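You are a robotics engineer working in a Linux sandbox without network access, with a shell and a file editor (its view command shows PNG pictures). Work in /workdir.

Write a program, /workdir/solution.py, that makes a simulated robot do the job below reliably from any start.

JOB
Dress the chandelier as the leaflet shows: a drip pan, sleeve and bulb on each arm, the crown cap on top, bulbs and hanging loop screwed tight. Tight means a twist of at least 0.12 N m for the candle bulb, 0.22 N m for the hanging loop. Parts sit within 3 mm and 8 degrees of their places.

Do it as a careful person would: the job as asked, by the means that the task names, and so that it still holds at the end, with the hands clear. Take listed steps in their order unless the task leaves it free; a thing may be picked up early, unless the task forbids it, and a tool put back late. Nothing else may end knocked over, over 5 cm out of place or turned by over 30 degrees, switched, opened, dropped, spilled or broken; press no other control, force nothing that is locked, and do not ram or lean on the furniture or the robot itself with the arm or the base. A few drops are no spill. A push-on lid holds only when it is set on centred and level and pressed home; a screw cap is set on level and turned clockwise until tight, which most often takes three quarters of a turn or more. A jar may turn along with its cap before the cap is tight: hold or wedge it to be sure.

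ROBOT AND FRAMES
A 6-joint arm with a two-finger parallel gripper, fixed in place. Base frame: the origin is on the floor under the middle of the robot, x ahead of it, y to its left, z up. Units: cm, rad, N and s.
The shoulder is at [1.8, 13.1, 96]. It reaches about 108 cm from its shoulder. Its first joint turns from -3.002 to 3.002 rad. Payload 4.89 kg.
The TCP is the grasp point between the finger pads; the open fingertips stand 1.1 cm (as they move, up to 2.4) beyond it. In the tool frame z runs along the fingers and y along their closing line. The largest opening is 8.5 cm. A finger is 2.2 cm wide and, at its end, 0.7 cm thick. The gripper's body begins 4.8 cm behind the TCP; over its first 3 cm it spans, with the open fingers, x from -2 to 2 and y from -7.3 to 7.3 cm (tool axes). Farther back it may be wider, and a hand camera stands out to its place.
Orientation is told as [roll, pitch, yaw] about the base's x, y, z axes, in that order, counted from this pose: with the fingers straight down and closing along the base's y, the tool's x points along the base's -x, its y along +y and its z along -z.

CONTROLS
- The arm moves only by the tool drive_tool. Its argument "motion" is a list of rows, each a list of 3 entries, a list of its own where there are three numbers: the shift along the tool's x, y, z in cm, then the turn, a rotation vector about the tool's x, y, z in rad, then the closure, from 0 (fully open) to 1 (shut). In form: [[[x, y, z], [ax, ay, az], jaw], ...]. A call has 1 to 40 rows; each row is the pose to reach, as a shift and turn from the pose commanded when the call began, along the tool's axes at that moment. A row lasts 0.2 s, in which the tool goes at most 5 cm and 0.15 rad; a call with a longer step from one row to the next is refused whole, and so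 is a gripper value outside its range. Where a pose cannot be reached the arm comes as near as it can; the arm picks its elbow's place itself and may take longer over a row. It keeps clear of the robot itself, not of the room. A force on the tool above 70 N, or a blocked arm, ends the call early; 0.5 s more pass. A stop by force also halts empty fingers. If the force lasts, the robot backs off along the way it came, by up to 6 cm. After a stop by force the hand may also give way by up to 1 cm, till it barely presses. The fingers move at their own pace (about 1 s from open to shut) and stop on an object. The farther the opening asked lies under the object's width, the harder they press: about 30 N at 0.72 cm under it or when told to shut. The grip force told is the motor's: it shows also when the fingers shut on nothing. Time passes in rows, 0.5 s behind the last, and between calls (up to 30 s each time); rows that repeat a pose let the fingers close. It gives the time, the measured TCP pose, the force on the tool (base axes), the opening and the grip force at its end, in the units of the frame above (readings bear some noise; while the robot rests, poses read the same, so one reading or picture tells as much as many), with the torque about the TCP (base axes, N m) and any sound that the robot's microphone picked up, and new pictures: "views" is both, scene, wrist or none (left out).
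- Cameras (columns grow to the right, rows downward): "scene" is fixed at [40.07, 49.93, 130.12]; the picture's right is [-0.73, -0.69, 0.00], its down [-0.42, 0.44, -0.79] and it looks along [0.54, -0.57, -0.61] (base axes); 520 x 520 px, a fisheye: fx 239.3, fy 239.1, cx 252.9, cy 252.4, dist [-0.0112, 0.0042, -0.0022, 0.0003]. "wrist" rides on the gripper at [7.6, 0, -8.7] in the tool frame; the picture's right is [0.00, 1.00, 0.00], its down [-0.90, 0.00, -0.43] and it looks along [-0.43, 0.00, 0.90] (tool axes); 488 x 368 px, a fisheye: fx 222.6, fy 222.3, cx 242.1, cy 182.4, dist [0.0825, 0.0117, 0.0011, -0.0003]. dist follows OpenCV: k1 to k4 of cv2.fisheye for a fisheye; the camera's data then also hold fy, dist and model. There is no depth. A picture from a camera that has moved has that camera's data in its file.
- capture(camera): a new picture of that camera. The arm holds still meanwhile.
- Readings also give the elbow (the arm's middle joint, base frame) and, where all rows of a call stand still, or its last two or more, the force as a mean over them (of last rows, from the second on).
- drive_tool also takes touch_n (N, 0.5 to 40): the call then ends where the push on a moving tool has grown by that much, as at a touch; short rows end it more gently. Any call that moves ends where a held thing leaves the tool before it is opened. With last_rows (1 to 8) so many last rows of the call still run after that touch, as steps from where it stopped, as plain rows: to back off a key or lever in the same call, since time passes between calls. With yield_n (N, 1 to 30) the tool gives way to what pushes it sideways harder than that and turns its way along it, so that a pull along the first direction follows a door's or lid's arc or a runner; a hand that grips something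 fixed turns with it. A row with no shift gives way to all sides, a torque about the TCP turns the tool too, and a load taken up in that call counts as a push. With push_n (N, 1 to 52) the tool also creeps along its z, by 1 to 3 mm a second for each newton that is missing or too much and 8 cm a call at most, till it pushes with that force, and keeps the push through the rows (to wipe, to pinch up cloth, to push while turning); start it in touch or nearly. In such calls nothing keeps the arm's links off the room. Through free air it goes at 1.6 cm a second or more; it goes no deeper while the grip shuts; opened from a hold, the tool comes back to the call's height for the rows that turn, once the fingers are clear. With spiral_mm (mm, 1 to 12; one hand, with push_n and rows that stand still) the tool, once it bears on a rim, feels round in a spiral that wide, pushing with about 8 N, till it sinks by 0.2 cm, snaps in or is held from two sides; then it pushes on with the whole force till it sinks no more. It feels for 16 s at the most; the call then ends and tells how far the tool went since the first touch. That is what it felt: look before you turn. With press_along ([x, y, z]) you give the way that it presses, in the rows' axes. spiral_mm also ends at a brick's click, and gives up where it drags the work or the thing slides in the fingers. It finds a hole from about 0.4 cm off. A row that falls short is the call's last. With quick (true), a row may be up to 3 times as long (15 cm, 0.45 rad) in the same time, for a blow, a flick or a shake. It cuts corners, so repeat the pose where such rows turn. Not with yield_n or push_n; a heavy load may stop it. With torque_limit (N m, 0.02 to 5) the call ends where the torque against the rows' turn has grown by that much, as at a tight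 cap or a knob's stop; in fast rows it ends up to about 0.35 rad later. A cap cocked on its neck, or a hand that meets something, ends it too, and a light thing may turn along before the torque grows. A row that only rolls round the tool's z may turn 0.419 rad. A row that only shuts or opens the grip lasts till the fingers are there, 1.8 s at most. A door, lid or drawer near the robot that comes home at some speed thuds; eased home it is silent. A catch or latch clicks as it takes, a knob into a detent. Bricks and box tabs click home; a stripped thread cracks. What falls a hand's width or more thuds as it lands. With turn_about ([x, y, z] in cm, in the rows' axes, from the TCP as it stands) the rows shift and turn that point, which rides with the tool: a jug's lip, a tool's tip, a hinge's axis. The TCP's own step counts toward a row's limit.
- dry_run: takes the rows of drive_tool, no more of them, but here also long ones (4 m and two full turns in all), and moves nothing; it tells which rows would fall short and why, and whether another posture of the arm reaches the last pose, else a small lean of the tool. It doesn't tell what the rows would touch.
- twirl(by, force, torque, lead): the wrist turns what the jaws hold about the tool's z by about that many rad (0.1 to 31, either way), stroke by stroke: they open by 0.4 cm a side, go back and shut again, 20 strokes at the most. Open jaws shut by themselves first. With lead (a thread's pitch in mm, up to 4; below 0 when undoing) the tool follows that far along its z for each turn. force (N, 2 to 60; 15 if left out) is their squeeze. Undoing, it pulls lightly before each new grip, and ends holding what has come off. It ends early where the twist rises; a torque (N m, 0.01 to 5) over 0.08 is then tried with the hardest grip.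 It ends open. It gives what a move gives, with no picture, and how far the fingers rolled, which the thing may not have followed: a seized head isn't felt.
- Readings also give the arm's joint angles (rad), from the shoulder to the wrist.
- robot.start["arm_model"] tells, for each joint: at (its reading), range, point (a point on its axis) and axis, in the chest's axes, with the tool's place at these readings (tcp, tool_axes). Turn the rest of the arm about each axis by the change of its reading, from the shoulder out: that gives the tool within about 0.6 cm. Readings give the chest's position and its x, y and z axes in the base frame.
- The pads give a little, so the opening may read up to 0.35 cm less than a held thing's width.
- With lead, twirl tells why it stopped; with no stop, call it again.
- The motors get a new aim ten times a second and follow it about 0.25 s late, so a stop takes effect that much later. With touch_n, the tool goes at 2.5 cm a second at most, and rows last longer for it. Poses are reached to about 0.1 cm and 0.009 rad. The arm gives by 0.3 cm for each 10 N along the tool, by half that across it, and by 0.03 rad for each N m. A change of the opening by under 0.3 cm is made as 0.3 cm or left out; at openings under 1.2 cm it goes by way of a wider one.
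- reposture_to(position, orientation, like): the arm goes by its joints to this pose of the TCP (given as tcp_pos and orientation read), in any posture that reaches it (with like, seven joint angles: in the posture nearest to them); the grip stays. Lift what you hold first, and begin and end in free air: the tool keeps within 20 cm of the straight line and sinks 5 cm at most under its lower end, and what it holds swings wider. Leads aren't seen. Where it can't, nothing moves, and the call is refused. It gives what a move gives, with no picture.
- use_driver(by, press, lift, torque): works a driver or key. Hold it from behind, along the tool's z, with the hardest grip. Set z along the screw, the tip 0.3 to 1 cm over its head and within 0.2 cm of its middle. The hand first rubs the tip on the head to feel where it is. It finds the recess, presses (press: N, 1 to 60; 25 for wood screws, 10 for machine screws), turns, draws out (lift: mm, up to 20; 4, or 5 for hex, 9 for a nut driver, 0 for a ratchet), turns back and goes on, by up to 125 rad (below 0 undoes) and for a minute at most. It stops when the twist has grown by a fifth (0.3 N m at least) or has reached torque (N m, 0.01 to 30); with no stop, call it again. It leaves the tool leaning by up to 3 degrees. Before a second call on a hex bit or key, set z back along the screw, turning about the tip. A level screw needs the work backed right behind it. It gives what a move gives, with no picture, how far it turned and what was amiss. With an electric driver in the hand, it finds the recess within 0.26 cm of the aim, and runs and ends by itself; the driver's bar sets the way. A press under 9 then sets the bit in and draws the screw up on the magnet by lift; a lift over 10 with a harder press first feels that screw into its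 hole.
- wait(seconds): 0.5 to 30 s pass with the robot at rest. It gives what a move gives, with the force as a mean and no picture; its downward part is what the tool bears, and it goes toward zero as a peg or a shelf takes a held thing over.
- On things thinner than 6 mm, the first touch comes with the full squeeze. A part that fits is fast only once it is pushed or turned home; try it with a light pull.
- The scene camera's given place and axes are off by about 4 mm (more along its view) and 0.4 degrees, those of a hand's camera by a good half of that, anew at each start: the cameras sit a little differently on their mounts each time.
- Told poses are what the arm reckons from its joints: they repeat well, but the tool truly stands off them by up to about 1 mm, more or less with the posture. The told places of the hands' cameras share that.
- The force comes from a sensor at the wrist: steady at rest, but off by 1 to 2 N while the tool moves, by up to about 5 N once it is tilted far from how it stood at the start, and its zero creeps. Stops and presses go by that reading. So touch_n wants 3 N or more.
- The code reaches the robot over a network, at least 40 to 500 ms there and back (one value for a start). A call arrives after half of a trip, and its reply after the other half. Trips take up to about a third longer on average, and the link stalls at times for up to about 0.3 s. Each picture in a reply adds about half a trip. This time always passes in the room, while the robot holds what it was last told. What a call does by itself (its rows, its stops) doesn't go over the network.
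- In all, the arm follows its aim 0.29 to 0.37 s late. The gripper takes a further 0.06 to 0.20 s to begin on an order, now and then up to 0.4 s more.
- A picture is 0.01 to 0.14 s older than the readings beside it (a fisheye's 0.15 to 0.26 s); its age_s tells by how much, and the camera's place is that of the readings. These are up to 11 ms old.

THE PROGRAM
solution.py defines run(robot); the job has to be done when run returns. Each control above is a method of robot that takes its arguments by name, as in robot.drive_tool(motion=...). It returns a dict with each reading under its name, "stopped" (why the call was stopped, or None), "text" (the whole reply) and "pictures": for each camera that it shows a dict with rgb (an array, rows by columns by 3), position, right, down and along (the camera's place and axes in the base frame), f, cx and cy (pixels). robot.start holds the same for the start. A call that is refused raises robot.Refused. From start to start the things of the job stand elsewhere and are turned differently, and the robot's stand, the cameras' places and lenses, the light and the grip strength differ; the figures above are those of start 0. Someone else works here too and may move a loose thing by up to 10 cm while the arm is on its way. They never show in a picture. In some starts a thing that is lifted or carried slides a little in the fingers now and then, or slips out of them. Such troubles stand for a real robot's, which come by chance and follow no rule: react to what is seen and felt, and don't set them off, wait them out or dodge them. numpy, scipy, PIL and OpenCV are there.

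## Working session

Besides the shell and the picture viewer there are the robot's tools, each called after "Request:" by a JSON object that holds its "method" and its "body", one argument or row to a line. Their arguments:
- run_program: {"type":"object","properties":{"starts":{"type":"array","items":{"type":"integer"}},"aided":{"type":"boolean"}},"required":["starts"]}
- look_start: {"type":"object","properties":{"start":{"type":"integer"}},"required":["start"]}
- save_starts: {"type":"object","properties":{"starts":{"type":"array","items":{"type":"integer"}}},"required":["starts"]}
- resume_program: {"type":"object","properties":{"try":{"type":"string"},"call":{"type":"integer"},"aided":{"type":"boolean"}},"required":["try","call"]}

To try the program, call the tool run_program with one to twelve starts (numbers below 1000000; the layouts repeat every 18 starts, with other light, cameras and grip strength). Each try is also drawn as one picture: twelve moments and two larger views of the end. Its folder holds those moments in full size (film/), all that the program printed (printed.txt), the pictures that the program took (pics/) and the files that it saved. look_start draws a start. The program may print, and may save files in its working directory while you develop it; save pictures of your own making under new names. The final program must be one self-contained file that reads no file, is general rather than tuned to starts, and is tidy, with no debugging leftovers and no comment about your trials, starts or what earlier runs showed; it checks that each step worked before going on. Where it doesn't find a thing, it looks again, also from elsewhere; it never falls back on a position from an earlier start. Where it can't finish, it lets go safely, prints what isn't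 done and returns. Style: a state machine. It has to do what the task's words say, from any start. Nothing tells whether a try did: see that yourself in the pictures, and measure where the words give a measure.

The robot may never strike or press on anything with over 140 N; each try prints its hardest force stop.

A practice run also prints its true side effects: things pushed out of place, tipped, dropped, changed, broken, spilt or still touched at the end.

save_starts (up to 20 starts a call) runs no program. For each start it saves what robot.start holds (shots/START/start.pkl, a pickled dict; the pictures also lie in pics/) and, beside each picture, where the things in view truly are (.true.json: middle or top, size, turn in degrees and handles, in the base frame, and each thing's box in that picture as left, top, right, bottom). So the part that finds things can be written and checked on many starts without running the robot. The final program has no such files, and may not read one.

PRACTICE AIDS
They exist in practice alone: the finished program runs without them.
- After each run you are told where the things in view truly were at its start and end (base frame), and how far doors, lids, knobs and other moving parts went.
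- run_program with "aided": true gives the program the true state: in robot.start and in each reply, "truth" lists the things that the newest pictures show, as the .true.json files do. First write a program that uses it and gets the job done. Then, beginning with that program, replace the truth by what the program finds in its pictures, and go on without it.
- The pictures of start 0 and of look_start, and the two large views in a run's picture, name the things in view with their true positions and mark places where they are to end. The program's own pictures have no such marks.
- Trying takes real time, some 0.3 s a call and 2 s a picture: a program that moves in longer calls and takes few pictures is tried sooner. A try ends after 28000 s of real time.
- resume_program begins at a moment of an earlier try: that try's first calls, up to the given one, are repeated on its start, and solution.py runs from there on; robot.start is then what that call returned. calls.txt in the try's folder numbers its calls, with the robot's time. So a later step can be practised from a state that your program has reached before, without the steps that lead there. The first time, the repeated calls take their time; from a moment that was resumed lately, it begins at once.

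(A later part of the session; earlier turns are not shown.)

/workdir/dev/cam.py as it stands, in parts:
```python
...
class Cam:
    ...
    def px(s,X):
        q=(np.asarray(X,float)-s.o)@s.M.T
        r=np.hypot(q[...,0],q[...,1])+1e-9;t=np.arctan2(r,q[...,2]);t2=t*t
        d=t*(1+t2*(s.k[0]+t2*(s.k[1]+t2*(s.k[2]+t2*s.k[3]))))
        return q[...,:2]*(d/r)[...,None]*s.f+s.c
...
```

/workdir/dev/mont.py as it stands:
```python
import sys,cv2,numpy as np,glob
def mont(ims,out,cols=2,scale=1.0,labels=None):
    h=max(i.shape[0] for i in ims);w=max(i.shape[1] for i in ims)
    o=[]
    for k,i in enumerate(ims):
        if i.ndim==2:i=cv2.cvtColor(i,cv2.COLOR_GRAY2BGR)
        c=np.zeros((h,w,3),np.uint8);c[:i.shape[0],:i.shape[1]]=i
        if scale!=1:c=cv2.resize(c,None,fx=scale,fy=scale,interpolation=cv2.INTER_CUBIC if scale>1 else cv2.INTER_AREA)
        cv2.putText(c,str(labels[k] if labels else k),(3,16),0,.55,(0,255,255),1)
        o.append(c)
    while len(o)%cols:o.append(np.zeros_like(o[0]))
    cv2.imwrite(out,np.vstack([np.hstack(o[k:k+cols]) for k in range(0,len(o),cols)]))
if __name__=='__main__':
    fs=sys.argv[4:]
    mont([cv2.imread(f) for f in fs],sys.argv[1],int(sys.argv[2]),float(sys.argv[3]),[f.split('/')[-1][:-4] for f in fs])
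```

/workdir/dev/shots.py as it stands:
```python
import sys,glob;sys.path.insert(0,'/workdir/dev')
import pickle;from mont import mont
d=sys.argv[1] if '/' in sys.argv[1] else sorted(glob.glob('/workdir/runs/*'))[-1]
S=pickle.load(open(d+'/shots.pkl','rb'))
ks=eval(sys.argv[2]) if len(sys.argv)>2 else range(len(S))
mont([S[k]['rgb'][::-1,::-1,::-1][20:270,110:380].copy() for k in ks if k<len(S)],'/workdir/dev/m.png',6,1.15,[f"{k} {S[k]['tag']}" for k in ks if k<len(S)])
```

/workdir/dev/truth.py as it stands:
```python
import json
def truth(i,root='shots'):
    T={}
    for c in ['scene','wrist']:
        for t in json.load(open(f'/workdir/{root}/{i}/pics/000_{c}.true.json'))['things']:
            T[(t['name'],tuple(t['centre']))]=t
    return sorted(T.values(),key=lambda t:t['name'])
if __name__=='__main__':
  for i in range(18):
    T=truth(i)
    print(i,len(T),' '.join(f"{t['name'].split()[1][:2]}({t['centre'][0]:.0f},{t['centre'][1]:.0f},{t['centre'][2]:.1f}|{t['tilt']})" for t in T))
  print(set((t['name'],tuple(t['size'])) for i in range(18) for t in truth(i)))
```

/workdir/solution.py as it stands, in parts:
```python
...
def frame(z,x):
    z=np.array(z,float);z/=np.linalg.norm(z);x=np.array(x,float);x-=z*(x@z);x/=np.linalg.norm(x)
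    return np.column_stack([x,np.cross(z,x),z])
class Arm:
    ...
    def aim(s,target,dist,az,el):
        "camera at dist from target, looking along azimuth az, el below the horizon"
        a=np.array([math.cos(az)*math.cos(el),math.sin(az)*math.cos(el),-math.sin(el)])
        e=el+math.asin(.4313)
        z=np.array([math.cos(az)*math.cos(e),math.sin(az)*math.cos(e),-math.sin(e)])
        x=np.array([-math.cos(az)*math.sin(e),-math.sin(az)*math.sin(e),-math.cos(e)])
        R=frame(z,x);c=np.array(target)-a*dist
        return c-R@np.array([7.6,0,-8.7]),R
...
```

View /workdir/dev/m.png

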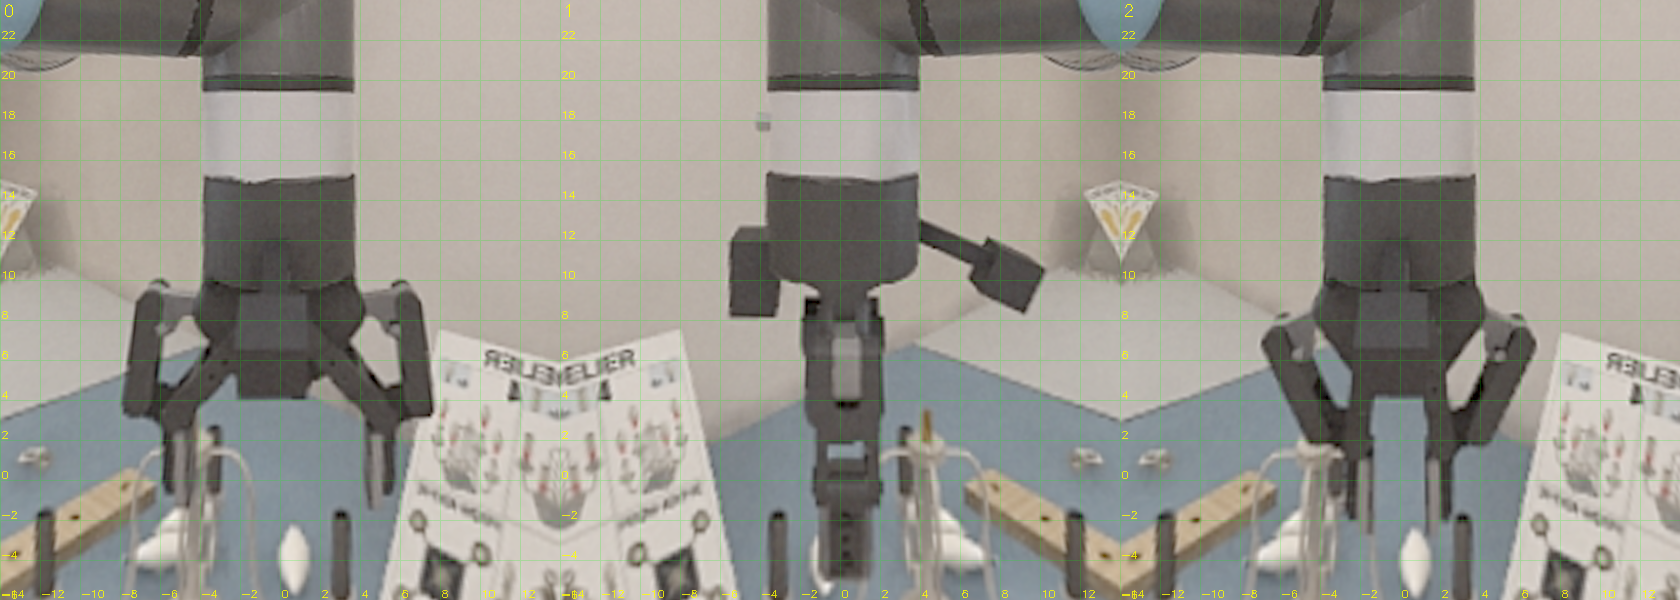

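```bash
mkdir -p /workdir/dev/src; cd /workdir/dev/src
cat > 10_head.py <<'E'
"""Dresses a four-light chandelier: drip pans, sleeves, bulbs, crown cap, hanging loop, in the leaflet's order.

The wrist camera surveys the table and calibrates itself on the chandelier. Each part is then measured, picked,
measured again in the hand, put on and checked; bulbs and loop are turned until the wrist feels them tight.
Lengths are in cm, angles in rad, all in the base frame unless a name says otherwise.
"""
import math
from collections import namedtuple

import cv2
import numpy as np
from scipy.spatial.transform import Rotation

UP = np.array([0., 0., 1.])
TABLE = 74.0


# ---------------------------------------------------------------- geometry

def unit(v):
    return v / np.linalg.norm(v, axis=-1, keepdims=True)


def heading(angle):
    return np.array([math.cos(angle), math.sin(angle), 0.])


def bearing(v):
    return math.atan2(v[1], v[0])


def turn(vector):
    return Rotation.from_rotvec(vector).as_matrix()


def turn_of(matrix):
    return Rotation.from_matrix(matrix).as_rotvec()


def axes(z, x):
    """The frame with this z axis whose x axis is nearest to x."""
    z = unit(np.asarray(z, float))
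    x = unit(x - z * (x @ z))
    return np.column_stack([x, np.cross(z, x), z])


def shortest_turn(a, b):
    """The rotation that takes direction a to direction b."""
    normal = np.cross(a, b)
    sine = np.linalg.norm(normal)
    return turn(normal / max(sine, 1e-9) * math.atan2(sine, a @ b))


def hand_axes(azimuth, tilt=0.):
    """Tool axes with the jaws closing level: the camera looks toward azimuth, and the fingers swing that way by tilt."""
    ahead = heading(azimuth)
    return axes(ahead * math.sin(tilt) - UP * math.cos(tilt), -ahead * math.cos(tilt) - UP * math.sin(tilt))


class Pose(namedtuple('Pose', 'p R')):
    """A place p and axes R (as columns)."""

    def __mul__(self, other):
        return Pose(self.p + self.R @ other.p, self.R @ other.R)

    def inverse(self):
        return Pose(-self.R.T @ self.p, self.R.T)

    def apply(self, points):
        return points @ self.R.T + self.p

    def moved(self, shift):
        return Pose(self.p + shift, self.R)

    def turned(self, rotation, about):
        return Pose(about + rotation @ (self.p - about), rotation @ self.R)

    def blend(self, other, share):
        return Pose(self.p + share * (other.p - self.p), self.R @ turn(share * turn_of(self.R.T @ other.R)))

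    def gap(self, other):
        """Distance and angle to another pose."""
        return np.linalg.norm(other.p - self.p), np.linalg.norm(turn_of(self.R.T @ other.R))


def along(poses, step, angle):
    """The straight legs between poses, cut into pieces no longer than step and angle; without the first pose."""
    cut = []
    for a, b in zip(poses, poses[1:]):
        distance, swing = a.gap(b)
        n = max(1, math.ceil(distance / step), math.ceil(swing / angle))
        cut += [a.blend(b, i / n) for i in range(1, n)] + [b]
    return cut


class Kinematics:
    """Closed-form model of the six-joint arm, sized from the robot's own description."""
    LIVE = [0, 1, 3, 4, 5, 6]

    def __init__(self, start):
        model = start['arm_model']
        point, axis = np.array(model['point'])[self.LIVE], np.array(model['axis'])[self.LIVE]
        self.low, self.high = np.array(model['range'])[self.LIVE].T
        self.origin = np.array(start['chest position']) + point[0]

        def across(v):
            return np.linalg.norm(v - axis[1] * (v @ axis[1]))
        wrist = point[4] + axis[4] * ((point[5] - point[4]) @ axis[4])
        self.upper, self.fore = across(point[2] - point[1]), across(point[3] - point[2])
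        self.side = (wrist - point[0]) @ axis[1]
        self.link = across(wrist - point[3])
        self.hand = np.linalg.norm(np.array(model['tcp']) - wrist)

    def chain(self, q):
        """For joint angles (n, 6): TCP, tool axes, and the arm's links as pairs of end points (n, 4, 2, 3)."""
        zero = np.zeros(len(q))
        out = np.stack([np.cos(q[:, 0]), np.sin(q[:, 0]), zero], 1)
        side = np.stack([-out[:, 1], out[:, 0], zero], 1)

        def lean(a):
            return out * np.sin(a)[:, None] + UP * np.cos(a)[:, None]
        pitch = q[:, 1] + q[:, 2] - q[:, 3]
        elbow = self.origin + self.upper * lean(q[:, 1])
        end = elbow + self.fore * lean(q[:, 1] + q[:, 2])
        link = lean(pitch + np.pi / 2)
        knee = end + self.side * side
        wrist = knee + self.link * link
        z = lean(pitch + np.pi) * np.sin(q[:, 4:5]) + side * np.cos(q[:, 4:5])
        x = -link * np.cos(q[:, 5:]) - np.cross(z, link) * np.sin(q[:, 5:])
        links = np.array([[elbow, end], [end - 2 * side, knee], [knee - 2 * link, wrist], [wrist - 2 * z, wrist + 12 * z]])
        return wrist + self.hand * z, np.stack([x, np.cross(z, x), z], 2), links.transpose(2, 0, 1, 3)

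    def solve(self, poses):
        """Joint angles (n, 6) for poses, and how far (rad) each stays from limits and singular postures."""
        p, R = np.array([a.p for a in poses]), np.array([a.R for a in poses])
        x, z = R[:, :, 0], R[:, :, 2]
        w = p - self.hand * z - self.origin
        flat = np.maximum(np.hypot(w[:, 0], w[:, 1]), self.side + 1e-6)
        q1 = np.arctan2(w[:, 1], w[:, 0]) - np.arcsin(self.side / flat)
        out = np.stack([np.cos(q1), np.sin(q1), 0 * q1], 1)
        q5 = np.arccos(np.clip(z[:, 1] * out[:, 0] - z[:, 0] * out[:, 1], -1, 1))
        pitch = np.arctan2(-(z * out).sum(1), -z[:, 2])
        link = out * np.cos(pitch)[:, None] - UP * np.sin(pitch)[:, None]
        q6 = np.arctan2(-(x * np.cross(z, link)).sum(1), -(x * link).sum(1))
        w = w - self.link * link
        r, h = (w * out).sum(1), w[:, 2]
        bend = (r * r + h * h - self.upper ** 2 - self.fore ** 2) / (2 * self.upper * self.fore)
        q3 = np.arccos(np.clip(bend, -1, 1))
        q2 = np.arctan2(r, h) - np.arctan2(self.fore * np.sin(q3), self.upper + self.fore * np.cos(q3))
        q = np.stack([q1, q2, q3, q2 + q3 - pitch, q5, q6], 1)
        slack = np.minimum(q - self.low, self.high - q).min(1) - .04
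        return q, np.minimum.reduce([slack, q3 - .25, 2.55 - q3, q5 - .35, np.pi - .35 - q5])

    def outward(self, point):
        """The azimuth in which the arm points when the hand is over this point."""
        w = point[:2] - self.origin[:2]
        return bearing(w) - math.asin(min(1., self.side / np.linalg.norm(w)))


E
cat > 20_hand.py <<'E'
# ---------------------------------------------------------------- the hand

OPEN = 8.5
PAD = 1.1           # half the width of a finger pad


def fingertip(opening):
    """How far the fingertips stand beyond the TCP; the linkage pushes them out as it closes."""
    return math.sqrt(5.71 ** 2 - (opening / 2 - .54) ** 2) - 3.19


def hand_boxes(opening):
    """Boxes (n, 2, 3: low and high corner) that enclose the gripper and its camera, in the tool frame."""
    h, tip = opening / 2, fingertip(opening)
    wide = 6.4 + .12 * opening
    finger = [[(-PAD, h, tip - 1.6), (PAD, h + .8, tip)],
              [(-1.3, h, tip - 4.2), (1.3, h + 1.45, tip - 1.6)],
              [(-2, h, -4.8), (2, h + 3.2, tip - 4)],
              [(-2, h, -4.8), (2, (h + 3.2 + wide) / 2, -3.1)]]
    mirrored = [[(a[0], -b[1], a[2]), (b[0], -a[1], b[2])] for a, b in finger]
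    body = [[(-2, -wide, -9.9), (2, wide, -4.8)],
            [(-5.9, -2.2, -12.8), (3.3, 2.2, -6.4)],
            [(3.3, -1., -13.2), (7., 1., -10.5)],
            [(6.3, -1.6, -12.2), (10.2, 1.6, -8.2)]]
    return np.array(finger + mirrored + body)


E
cat > 60_arm.py <<'E'
# ---------------------------------------------------------------- moving

class Arm:
    """Sends the tool along paths of base-frame poses and keeps the latest readings."""
    STEP, ANGLE = 4.5, .14

    def __init__(self, robot):
        self.robot = robot
        self.closure = 0.
        self.read(robot.start)
        self.aim = self.pose

    def read(self, reply):
        self.pose = Pose(np.array(reply['tcp_pos'], float),
                         Rotation.from_euler('xyz', reply['orientation']).as_matrix() @ np.diag([-1., 1., -1.]))
        self.joints = np.array(reply['joint angles'])[Kinematics.LIVE]
        self.opening, self.squeeze = reply['gripper_width'], reply['gripper_force']
        self.force = np.array(reply.get('mean force', reply['contact_force']), float)
        self.torque = np.array(reply['torque'], float)
        self.stopped = reply['stopped']

    def send(self, poses, **limits):
        """One call with these rows. Rows count from the commanded pose, which has to be reckoned along."""
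        back = self.aim.inverse()
        rows = [[(back * a).p.tolist(), turn_of((back * a).R).tolist(), self.closure] for a in poses]
        self.read(self.robot.drive_tool(motion=rows, **limits))
        if self.stopped:
            way = along([self.aim] + poses, .02, .004) if len(poses) < 30 else poses
            self.aim = min(way, key=lambda a: np.dot(a.gap(self.pose), (1, 10)))
        else:
            self.aim = poses[-1]
        distance, angle = self.aim.gap(self.pose)
        self.aim = self.aim.blend(self.pose, 1. if distance > .3 or angle > .02 else .1)
        return not self.stopped

    def follow(self, poses, step=STEP, angle=ANGLE, **limits):
        """Go through the poses in straight legs; tells whether the tool got to the end."""
        rows = along([self.aim] + list(poses), step, angle)
        while rows:
            n = next((i for i, a in enumerate(rows) if i == 39 or self.aim.gap(a)[1] > 2.8), len(rows))
            now, rows = rows[:n], rows[n:]
            if not self.send(now if rows else now + now[-1:], **limits):
                return False
        return True

    def jaws(self, opening):
        self.closure = float(np.clip(1 - opening / OPEN, 0, 1))
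        self.send([self.aim] * 3)


E
cat > /workdir/dev/e_survey.py <<'E'
import pickle
def run(robot):
    A=Arm(robot);K=Kinematics(robot.start);rad=math.radians;shots=[]
    gx,gy=np.meshgrid(np.arange(-110,130,1.5),np.arange(-130,130,1.5));G=np.stack([gx,gy,0*gx+74],-1)
    votes=np.zeros(gx.shape)
    def add(p,tag):
        p=dict(p);p['tag']=tag;p['tcp']=A.pose.p;p['R']=A.pose.R;p['w']=A.opening;shots.append(p)
        c=Cam(p);m=c.px(G).astype(np.float32);im=cv2.remap(cv2.GaussianBlur(c.rgb,(0,0),1.5),m[...,0],m[...,1],cv2.INTER_LINEAR).astype(float)
        t=np.log((im[...,2]+4)/(im[...,0]+4));ok=(im[...,1]>15)&(t>.12)&(im[...,1]>im[...,0]*1.08)
        if ok.sum()>100:
            b=np.median(t[ok]);votes[...]+=ok&(abs(t-b)<.07)
    def go(g):
        q1,s=K.solve([g]);assert s[0]>0,(g,s)
        P,Rs,_=K.chain(A.joints+(q1[0]-A.joints)*np.linspace(0,1,13)[1:,None]);P[:,2]=np.maximum(P[:,2],106)
        A.follow([Pose(a,b) for a,b in zip(P,Rs)])
    for c in ('scene','wrist'):add(robot.start['pictures'][c],'start '+c)
    done=set()
    while True:
        m=cv2.morphologyEx((votes>0).astype(np.uint8),cv2.MORPH_OPEN,np.ones((3,3)))
        n,l,st,_=cv2.connectedComponentsWithStats(m);k=1+np.argmax(st[1:,4]);hull=cv2.convexHull(G[l==k][:,:2].astype(np.float32))
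        todo=[]
        for r,step,tilt in ((44,22,-.1),(68,14,-.05)):
            for az in np.arange(-6*22 if r<50 else -126,130,step):
                look=K.origin+heading(rad(az))*(r+8)
                if (r,az) not in done and cv2.pointPolygonTest(hull,(float(look[0]),float(look[1])),True)>-8:
                    p=K.origin+heading(rad(az))*(r+7);p[2]=109;todo.append((np.linalg.norm(p-A.pose.p),r,az,Pose(p,hand_axes(rad(az),tilt))))
        if not todo:break
        _,r,az,g=min(todo,key=lambda t:t[0]);done.add((r,az));go(g);rep=robot.capture(camera='wrist');add(rep['pictures']['wrist'],f'{r} {az}')
    print(len(done),list(rep))
    pickle.dump(shots,open('shots.pkl','wb'))
E
cd /workdir; cat dev/src/10_head.py dev/src/20_hand.py dev/src/60_arm.py dev/cam.py dev/e_survey.py > solution.py
cat > dev/mock0.py <<'E'
import pickle,runpy,numpy as np,sys,os
from scipy.spatial.transform import Rotation as Rot
ns=runpy.run_path('/workdir/solution.py');Pose=ns['Pose']
class R:
    class Refused(Exception):pass
    def __init__(s,i):
        s.start=pickle.load(open(f'/workdir/shots/{i}/start.pkl','rb'));s.A=ns['Arm'](s);s.P=s.A.pose;s.K=ns['Kinematics'](s.start)
    def drive_tool(s,motion,**k):
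        prev=s.P;assert len(motion)<=40
        for r in motion:
            P=s.P*Pose(np.array(r[0]),ns['turn'](r[1]));d,a=prev.gap(P);assert d<=5 and a<=.15;prev=P
        s.P=P;r=dict(s.start);r['tcp_pos']=P.p;r['orientation']=Rot.from_matrix(P.R@np.diag([-1,1,-1.])).as_euler('xyz');r['joint angles']=np.insert(s.K.solve([P])[0][0],2,0);return r
    def capture(s,camera): return {'pictures':s.start['pictures']}
os.chdir('/tmp')
for i in range(18): ns['run'](R(i))
E
python3 dev/mock0.py | cut -c1-3 | tr '\n' ' '
```

```text
13  11  13  10  13  11  10  9 [ 10  13  10  13  10  10  5 [ 10  13  10  
```

```bash
cd /workdir; ls; ls dev dev/src runs; cat solution.py
```

```text
dev
pics
runs
shots
solution.py
start0
dev:
base.py
cam.py
e1.py
e_survey.py
kin.py
m.png
m2.png
mock0.py
mont.py
sheet.py
sheet_scene0.png
sheet_scene1.png
sheet_wrist0.png
sheet_wrist1.png
shots.py
src
survey_prog.py
t.py
truth.py

dev/src:
10_head.py
20_hand.py
60_arm.py

runs:
002_start1
003_start0
004_start11
006_start11
007_start11
008_start11
009_start11
010_start11
011_start11
012_start0
012_start10
012_start14
012_start2
012_start3
012_start6
013_start0
013_start10
013_start14
013_start2
013_start3
013_start6
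"""Dresses a four-light chandelier: drip pans, sleeves, bulbs, crown cap, hanging loop, in the leaflet's order.

The wrist camera surveys the table and calibrates itself on the chandelier. Each part is then measured, picked,
measured again in the hand, put on and checked; bulbs and loop are turned until the wrist feels them tight.
Lengths are in cm, angles in rad, all in the base frame unless a name says otherwise.
"""
import math
from collections import namedtuple

import cv2
import numpy as np
from scipy.spatial.transform import Rotation

UP = np.array([0., 0., 1.])
TABLE = 74.0


# ---------------------------------------------------------------- geometry

def unit(v):
    return v / np.linalg.norm(v, axis=-1, keepdims=True)


def heading(angle):
    return np.array([math.cos(angle), math.sin(angle), 0.])


def bearing(v):
    return math.atan2(v[1], v[0])


def turn(vector):
    return Rotation.from_rotvec(vector).as_matrix()


def turn_of(matrix):
    return Rotation.from_matrix(matrix).as_rotvec()


def axes(z, x):
    """The frame with this z axis whose x axis is nearest to x."""
    z = unit(np.asarray(z, float))
    x = unit(x - z * (x @ z))
    return np.column_stack([x, np.cross(z, x), z])


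def shortest_turn(a, b):
    """The rotation that takes direction a to direction b."""
    normal = np.cross(a, b)
    sine = np.linalg.norm(normal)
    return turn(normal / max(sine, 1e-9) * math.atan2(sine, a @ b))


def hand_axes(azimuth, tilt=0.):
    """Tool axes with the jaws closing level: the camera looks toward azimuth, and the fingers swing that way by tilt."""
    ahead = heading(azimuth)
    return axes(ahead * math.sin(tilt) - UP * math.cos(tilt), -ahead * math.cos(tilt) - UP * math.sin(tilt))


class Pose(namedtuple('Pose', 'p R')):
    """A place p and axes R (as columns)."""

    def __mul__(self, other):
        return Pose(self.p + self.R @ other.p, self.R @ other.R)

    def inverse(self):
        return Pose(-self.R.T @ self.p, self.R.T)

    def apply(self, points):
        return points @ self.R.T + self.p

    def moved(self, shift):
        return Pose(self.p + shift, self.R)

    def turned(self, rotation, about):
        return Pose(about + rotation @ (self.p - about), rotation @ self.R)

    def blend(self, other, share):
        return Pose(self.p + share * (other.p - self.p), self.R @ turn(share * turn_of(self.R.T @ other.R)))

    def gap(self, other):
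        """Distance and angle to another pose."""
        return np.linalg.norm(other.p - self.p), np.linalg.norm(turn_of(self.R.T @ other.R))


def along(poses, step, angle):
    """The straight legs between poses, cut into pieces no longer than step and angle; without the first pose."""
    cut = []
    for a, b in zip(poses, poses[1:]):
        distance, swing = a.gap(b)
        n = max(1, math.ceil(distance / step), math.ceil(swing / angle))
        cut += [a.blend(b, i / n) for i in range(1, n)] + [b]
    return cut


class Kinematics:
    """Closed-form model of the six-joint arm, sized from the robot's own description."""
    LIVE = [0, 1, 3, 4, 5, 6]

    def __init__(self, start):
        model = start['arm_model']
        point, axis = np.array(model['point'])[self.LIVE], np.array(model['axis'])[self.LIVE]
        self.low, self.high = np.array(model['range'])[self.LIVE].T
        self.origin = np.array(start['chest position']) + point[0]

        def across(v):
            return np.linalg.norm(v - axis[1] * (v @ axis[1]))
        wrist = point[4] + axis[4] * ((point[5] - point[4]) @ axis[4])
        self.upper, self.fore = across(point[2] - point[1]), across(point[3] - point[2])
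        self.side = (wrist - point[0]) @ axis[1]
        self.link = across(wrist - point[3])
        self.hand = np.linalg.norm(np.array(model['tcp']) - wrist)

    def chain(self, q):
        """For joint angles (n, 6): TCP, tool axes, and the arm's links as pairs of end points (n, 4, 2, 3)."""
        zero = np.zeros(len(q))
        out = np.stack([np.cos(q[:, 0]), np.sin(q[:, 0]), zero], 1)
        side = np.stack([-out[:, 1], out[:, 0], zero], 1)

        def lean(a):
            return out * np.sin(a)[:, None] + UP * np.cos(a)[:, None]
        pitch = q[:, 1] + q[:, 2] - q[:, 3]
        elbow = self.origin + self.upper * lean(q[:, 1])
        end = elbow + self.fore * lean(q[:, 1] + q[:, 2])
        link = lean(pitch + np.pi / 2)
        knee = end + self.side * side
        wrist = knee + self.link * link
        z = lean(pitch + np.pi) * np.sin(q[:, 4:5]) + side * np.cos(q[:, 4:5])
        x = -link * np.cos(q[:, 5:]) - np.cross(z, link) * np.sin(q[:, 5:])
        links = np.array([[elbow, end], [end - 2 * side, knee], [knee - 2 * link, wrist], [wrist - 2 * z, wrist + 12 * z]])
        return wrist + self.hand * z, np.stack([x, np.cross(z, x), z], 2), links.transpose(2, 0, 1, 3)

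    def solve(self, poses):
        """Joint angles (n, 6) for poses, and how far (rad) each stays from limits and singular postures."""
        p, R = np.array([a.p for a in poses]), np.array([a.R for a in poses])
        x, z = R[:, :, 0], R[:, :, 2]
        w = p - self.hand * z - self.origin
        flat = np.maximum(np.hypot(w[:, 0], w[:, 1]), self.side + 1e-6)
        q1 = np.arctan2(w[:, 1], w[:, 0]) - np.arcsin(self.side / flat)
        out = np.stack([np.cos(q1), np.sin(q1), 0 * q1], 1)
        q5 = np.arccos(np.clip(z[:, 1] * out[:, 0] - z[:, 0] * out[:, 1], -1, 1))
        pitch = np.arctan2(-(z * out).sum(1), -z[:, 2])
        link = out * np.cos(pitch)[:, None] - UP * np.sin(pitch)[:, None]
        q6 = np.arctan2(-(x * np.cross(z, link)).sum(1), -(x * link).sum(1))
        w = w - self.link * link
        r, h = (w * out).sum(1), w[:, 2]
        bend = (r * r + h * h - self.upper ** 2 - self.fore ** 2) / (2 * self.upper * self.fore)
        q3 = np.arccos(np.clip(bend, -1, 1))
        q2 = np.arctan2(r, h) - np.arctan2(self.fore * np.sin(q3), self.upper + self.fore * np.cos(q3))
        q = np.stack([q1, q2, q3, q2 + q3 - pitch, q5, q6], 1)
        slack = np.minimum(q - self.low, self.high - q).min(1) - .04
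        return q, np.minimum.reduce([slack, q3 - .25, 2.55 - q3, q5 - .35, np.pi - .35 - q5])

    def outward(self, point):
        """The azimuth in which the arm points when the hand is over this point."""
        w = point[:2] - self.origin[:2]
        return bearing(w) - math.asin(min(1., self.side / np.linalg.norm(w)))


# ---------------------------------------------------------------- the hand

OPEN = 8.5
PAD = 1.1           # half the width of a finger pad


def fingertip(opening):
    """How far the fingertips stand beyond the TCP; the linkage pushes them out as it closes."""
    return math.sqrt(5.71 ** 2 - (opening / 2 - .54) ** 2) - 3.19


def hand_boxes(opening):
    """Boxes (n, 2, 3: low and high corner) that enclose the gripper and its camera, in the tool frame."""
    h, tip = opening / 2, fingertip(opening)
    wide = 6.4 + .12 * opening
    finger = [[(-PAD, h, tip - 1.6), (PAD, h + .8, tip)],
              [(-1.3, h, tip - 4.2), (1.3, h + 1.45, tip - 1.6)],
              [(-2, h, -4.8), (2, h + 3.2, tip - 4)],
              [(-2, h, -4.8), (2, (h + 3.2 + wide) / 2, -3.1)]]
    mirrored = [[(a[0], -b[1], a[2]), (b[0], -a[1], b[2])] for a, b in finger]
    body = [[(-2, -wide, -9.9), (2, wide, -4.8)],
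            [(-5.9, -2.2, -12.8), (3.3, 2.2, -6.4)],
            [(3.3, -1., -13.2), (7., 1., -10.5)],
            [(6.3, -1.6, -12.2), (10.2, 1.6, -8.2)]]
    return np.array(finger + mirrored + body)


# ---------------------------------------------------------------- moving

class Arm:
    """Sends the tool along paths of base-frame poses and keeps the latest readings."""
    STEP, ANGLE = 4.5, .14

    def __init__(self, robot):
        self.robot = robot
        self.closure = 0.
        self.read(robot.start)
        self.aim = self.pose

    def read(self, reply):
        self.pose = Pose(np.array(reply['tcp_pos'], float),
                         Rotation.from_euler('xyz', reply['orientation']).as_matrix() @ np.diag([-1., 1., -1.]))
        self.joints = np.array(reply['joint angles'])[Kinematics.LIVE]
        self.opening, self.squeeze = reply['gripper_width'], reply['gripper_force']
        self.force = np.array(reply.get('mean force', reply['contact_force']), float)
        self.torque = np.array(reply['torque'], float)
        self.stopped = reply['stopped']

    def send(self, poses, **limits):
        """One call with these rows. Rows count from the commanded pose, which has to be reckoned along."""
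        back = self.aim.inverse()
        rows = [[(back * a).p.tolist(), turn_of((back * a).R).tolist(), self.closure] for a in poses]
        self.read(self.robot.drive_tool(motion=rows, **limits))
        if self.stopped:
            way = along([self.aim] + poses, .02, .004) if len(poses) < 30 else poses
            self.aim = min(way, key=lambda a: np.dot(a.gap(self.pose), (1, 10)))
        else:
            self.aim = poses[-1]
        distance, angle = self.aim.gap(self.pose)
        self.aim = self.aim.blend(self.pose, 1. if distance > .3 or angle > .02 else .1)
        return not self.stopped

    def follow(self, poses, step=STEP, angle=ANGLE, **limits):
        """Go through the poses in straight legs; tells whether the tool got to the end."""
        rows = along([self.aim] + list(poses), step, angle)
        while rows:
            n = next((i for i, a in enumerate(rows) if i == 39 or self.aim.gap(a)[1] > 2.8), len(rows))
            now, rows = rows[:n], rows[n:]
            if not self.send(now if rows else now + now[-1:], **limits):
                return False
        return True

    def jaws(self, opening):
        self.closure = float(np.clip(1 - opening / OPEN, 0, 1))
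        self.send([self.aim] * 3)


import numpy as np, cv2
class Cam:
    def __init__(s,p):
        s.p=p;s.o=np.array(p['position'],float);s.M=np.array([p['right'],p['down'],p['along']],float)
        u,_,v=np.linalg.svd(s.M);s.M=u@v
        s.f=np.array([p['f'],p['fy']]);s.c=np.array([p['cx'],p['cy']]);s.k=np.array(p['dist']);s.rgb=p.get('rgb')
    def px(s,X):
        q=(np.asarray(X,float)-s.o)@s.M.T
        r=np.hypot(q[...,0],q[...,1])+1e-9;t=np.arctan2(r,q[...,2]);t2=t*t
        d=t*(1+t2*(s.k[0]+t2*(s.k[1]+t2*(s.k[2]+t2*s.k[3]))))
        return q[...,:2]*(d/r)[...,None]*s.f+s.c
    def ray(s,uv):
        m=(np.asarray(uv,float)-s.c)/s.f;d=np.linalg.norm(m,axis=-1)+1e-9;t=d.copy()
        for _ in range(8):
            t2=t*t;t=t-(t*(1+t2*(s.k[0]+t2*(s.k[1]+t2*(s.k[2]+t2*s.k[3]))))-d)/(1+t2*(3*s.k[0]+t2*(5*s.k[1]+t2*(7*s.k[2]+t2*9*s.k[3]))))
        return np.concatenate([m*(np.sin(t)/d)[...,None],np.cos(t)[...,None]],-1)@s.M
    def at(s,uv,z):
        r=s.ray(uv);return s.o+r*((z-s.o[2])/r[...,2])[...,None]
def tri(cs,uvs):
    A=0;b=0
    for c,uv in zip(cs,uvs):
        r=c.ray(uv);P=np.eye(3)-np.outer(r,r);A=A+P;b=b+P@c.o
    X=np.linalg.solve(A,b);return X,[np.round(c.px(X)-uv,1) for c,uv in zip(cs,uvs)]
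def plane(c,o,u,v,w,h,res):
    "picture of the plane o + a u + b v"
    a,b=np.meshgrid(np.arange(-w/2,w/2,res),np.arange(h/2,-h/2,-res))
    m=c.px(np.array(o)+a[...,None]*np.array(u)+b[...,None]*np.array(v)).astype(np.float32)
    return cv2.remap(c.rgb[:,:,::-1].copy(),m[...,0],m[...,1],cv2.INTER_CUBIC)
import pickle
def run(robot):
    A=Arm(robot);K=Kinematics(robot.start);rad=math.radians;shots=[]
    gx,gy=np.meshgrid(np.arange(-110,130,1.5),np.arange(-130,130,1.5));G=np.stack([gx,gy,0*gx+74],-1)
    votes=np.zeros(gx.shape)
    def add(p,tag):
        p=dict(p);p['tag']=tag;p['tcp']=A.pose.p;p['R']=A.pose.R;p['w']=A.opening;shots.append(p)
        c=Cam(p);m=c.px(G).astype(np.float32);im=cv2.remap(cv2.GaussianBlur(c.rgb,(0,0),1.5),m[...,0],m[...,1],cv2.INTER_LINEAR).astype(float)
        t=np.log((im[...,2]+4)/(im[...,0]+4));ok=(im[...,1]>15)&(t>.12)&(im[...,1]>im[...,0]*1.08)
        if ok.sum()>100:
            b=np.median(t[ok]);votes[...]+=ok&(abs(t-b)<.07)
    def go(g):
        q1,s=K.solve([g]);assert s[0]>0,(g,s)
        P,Rs,_=K.chain(A.joints+(q1[0]-A.joints)*np.linspace(0,1,13)[1:,None]);P[:,2]=np.maximum(P[:,2],106)
        A.follow([Pose(a,b) for a,b in zip(P,Rs)])
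    for c in ('scene','wrist'):add(robot.start['pictures'][c],'start '+c)
    done=set()
    while True:
        m=cv2.morphologyEx((votes>0).astype(np.uint8),cv2.MORPH_OPEN,np.ones((3,3)))
        n,l,st,_=cv2.connectedComponentsWithStats(m);k=1+np.argmax(st[1:,4]);hull=cv2.convexHull(G[l==k][:,:2].astype(np.float32))
        todo=[]
        for r,step,tilt in ((44,22,-.1),(68,14,-.05)):
            for az in np.arange(-6*22 if r<50 else -126,130,step):
                look=K.origin+heading(rad(az))*(r+8)
                if (r,az) not in done and cv2.pointPolygonTest(hull,(float(look[0]),float(look[1])),True)>-8:
                    p=K.origin+heading(rad(az))*(r+7);p[2]=109;todo.append((np.linalg.norm(p-A.pose.p),r,az,Pose(p,hand_axes(rad(az),tilt))))
        if not todo:break
        _,r,az,g=min(todo,key=lambda t:t[0]);done.add((r,az));go(g);rep=robot.capture(camera='wrist');add(rep['pictures']['wrist'],f'{r} {az}')
    print(len(done),list(rep))
    pickle.dump(shots,open('shots.pkl','wb'))
```

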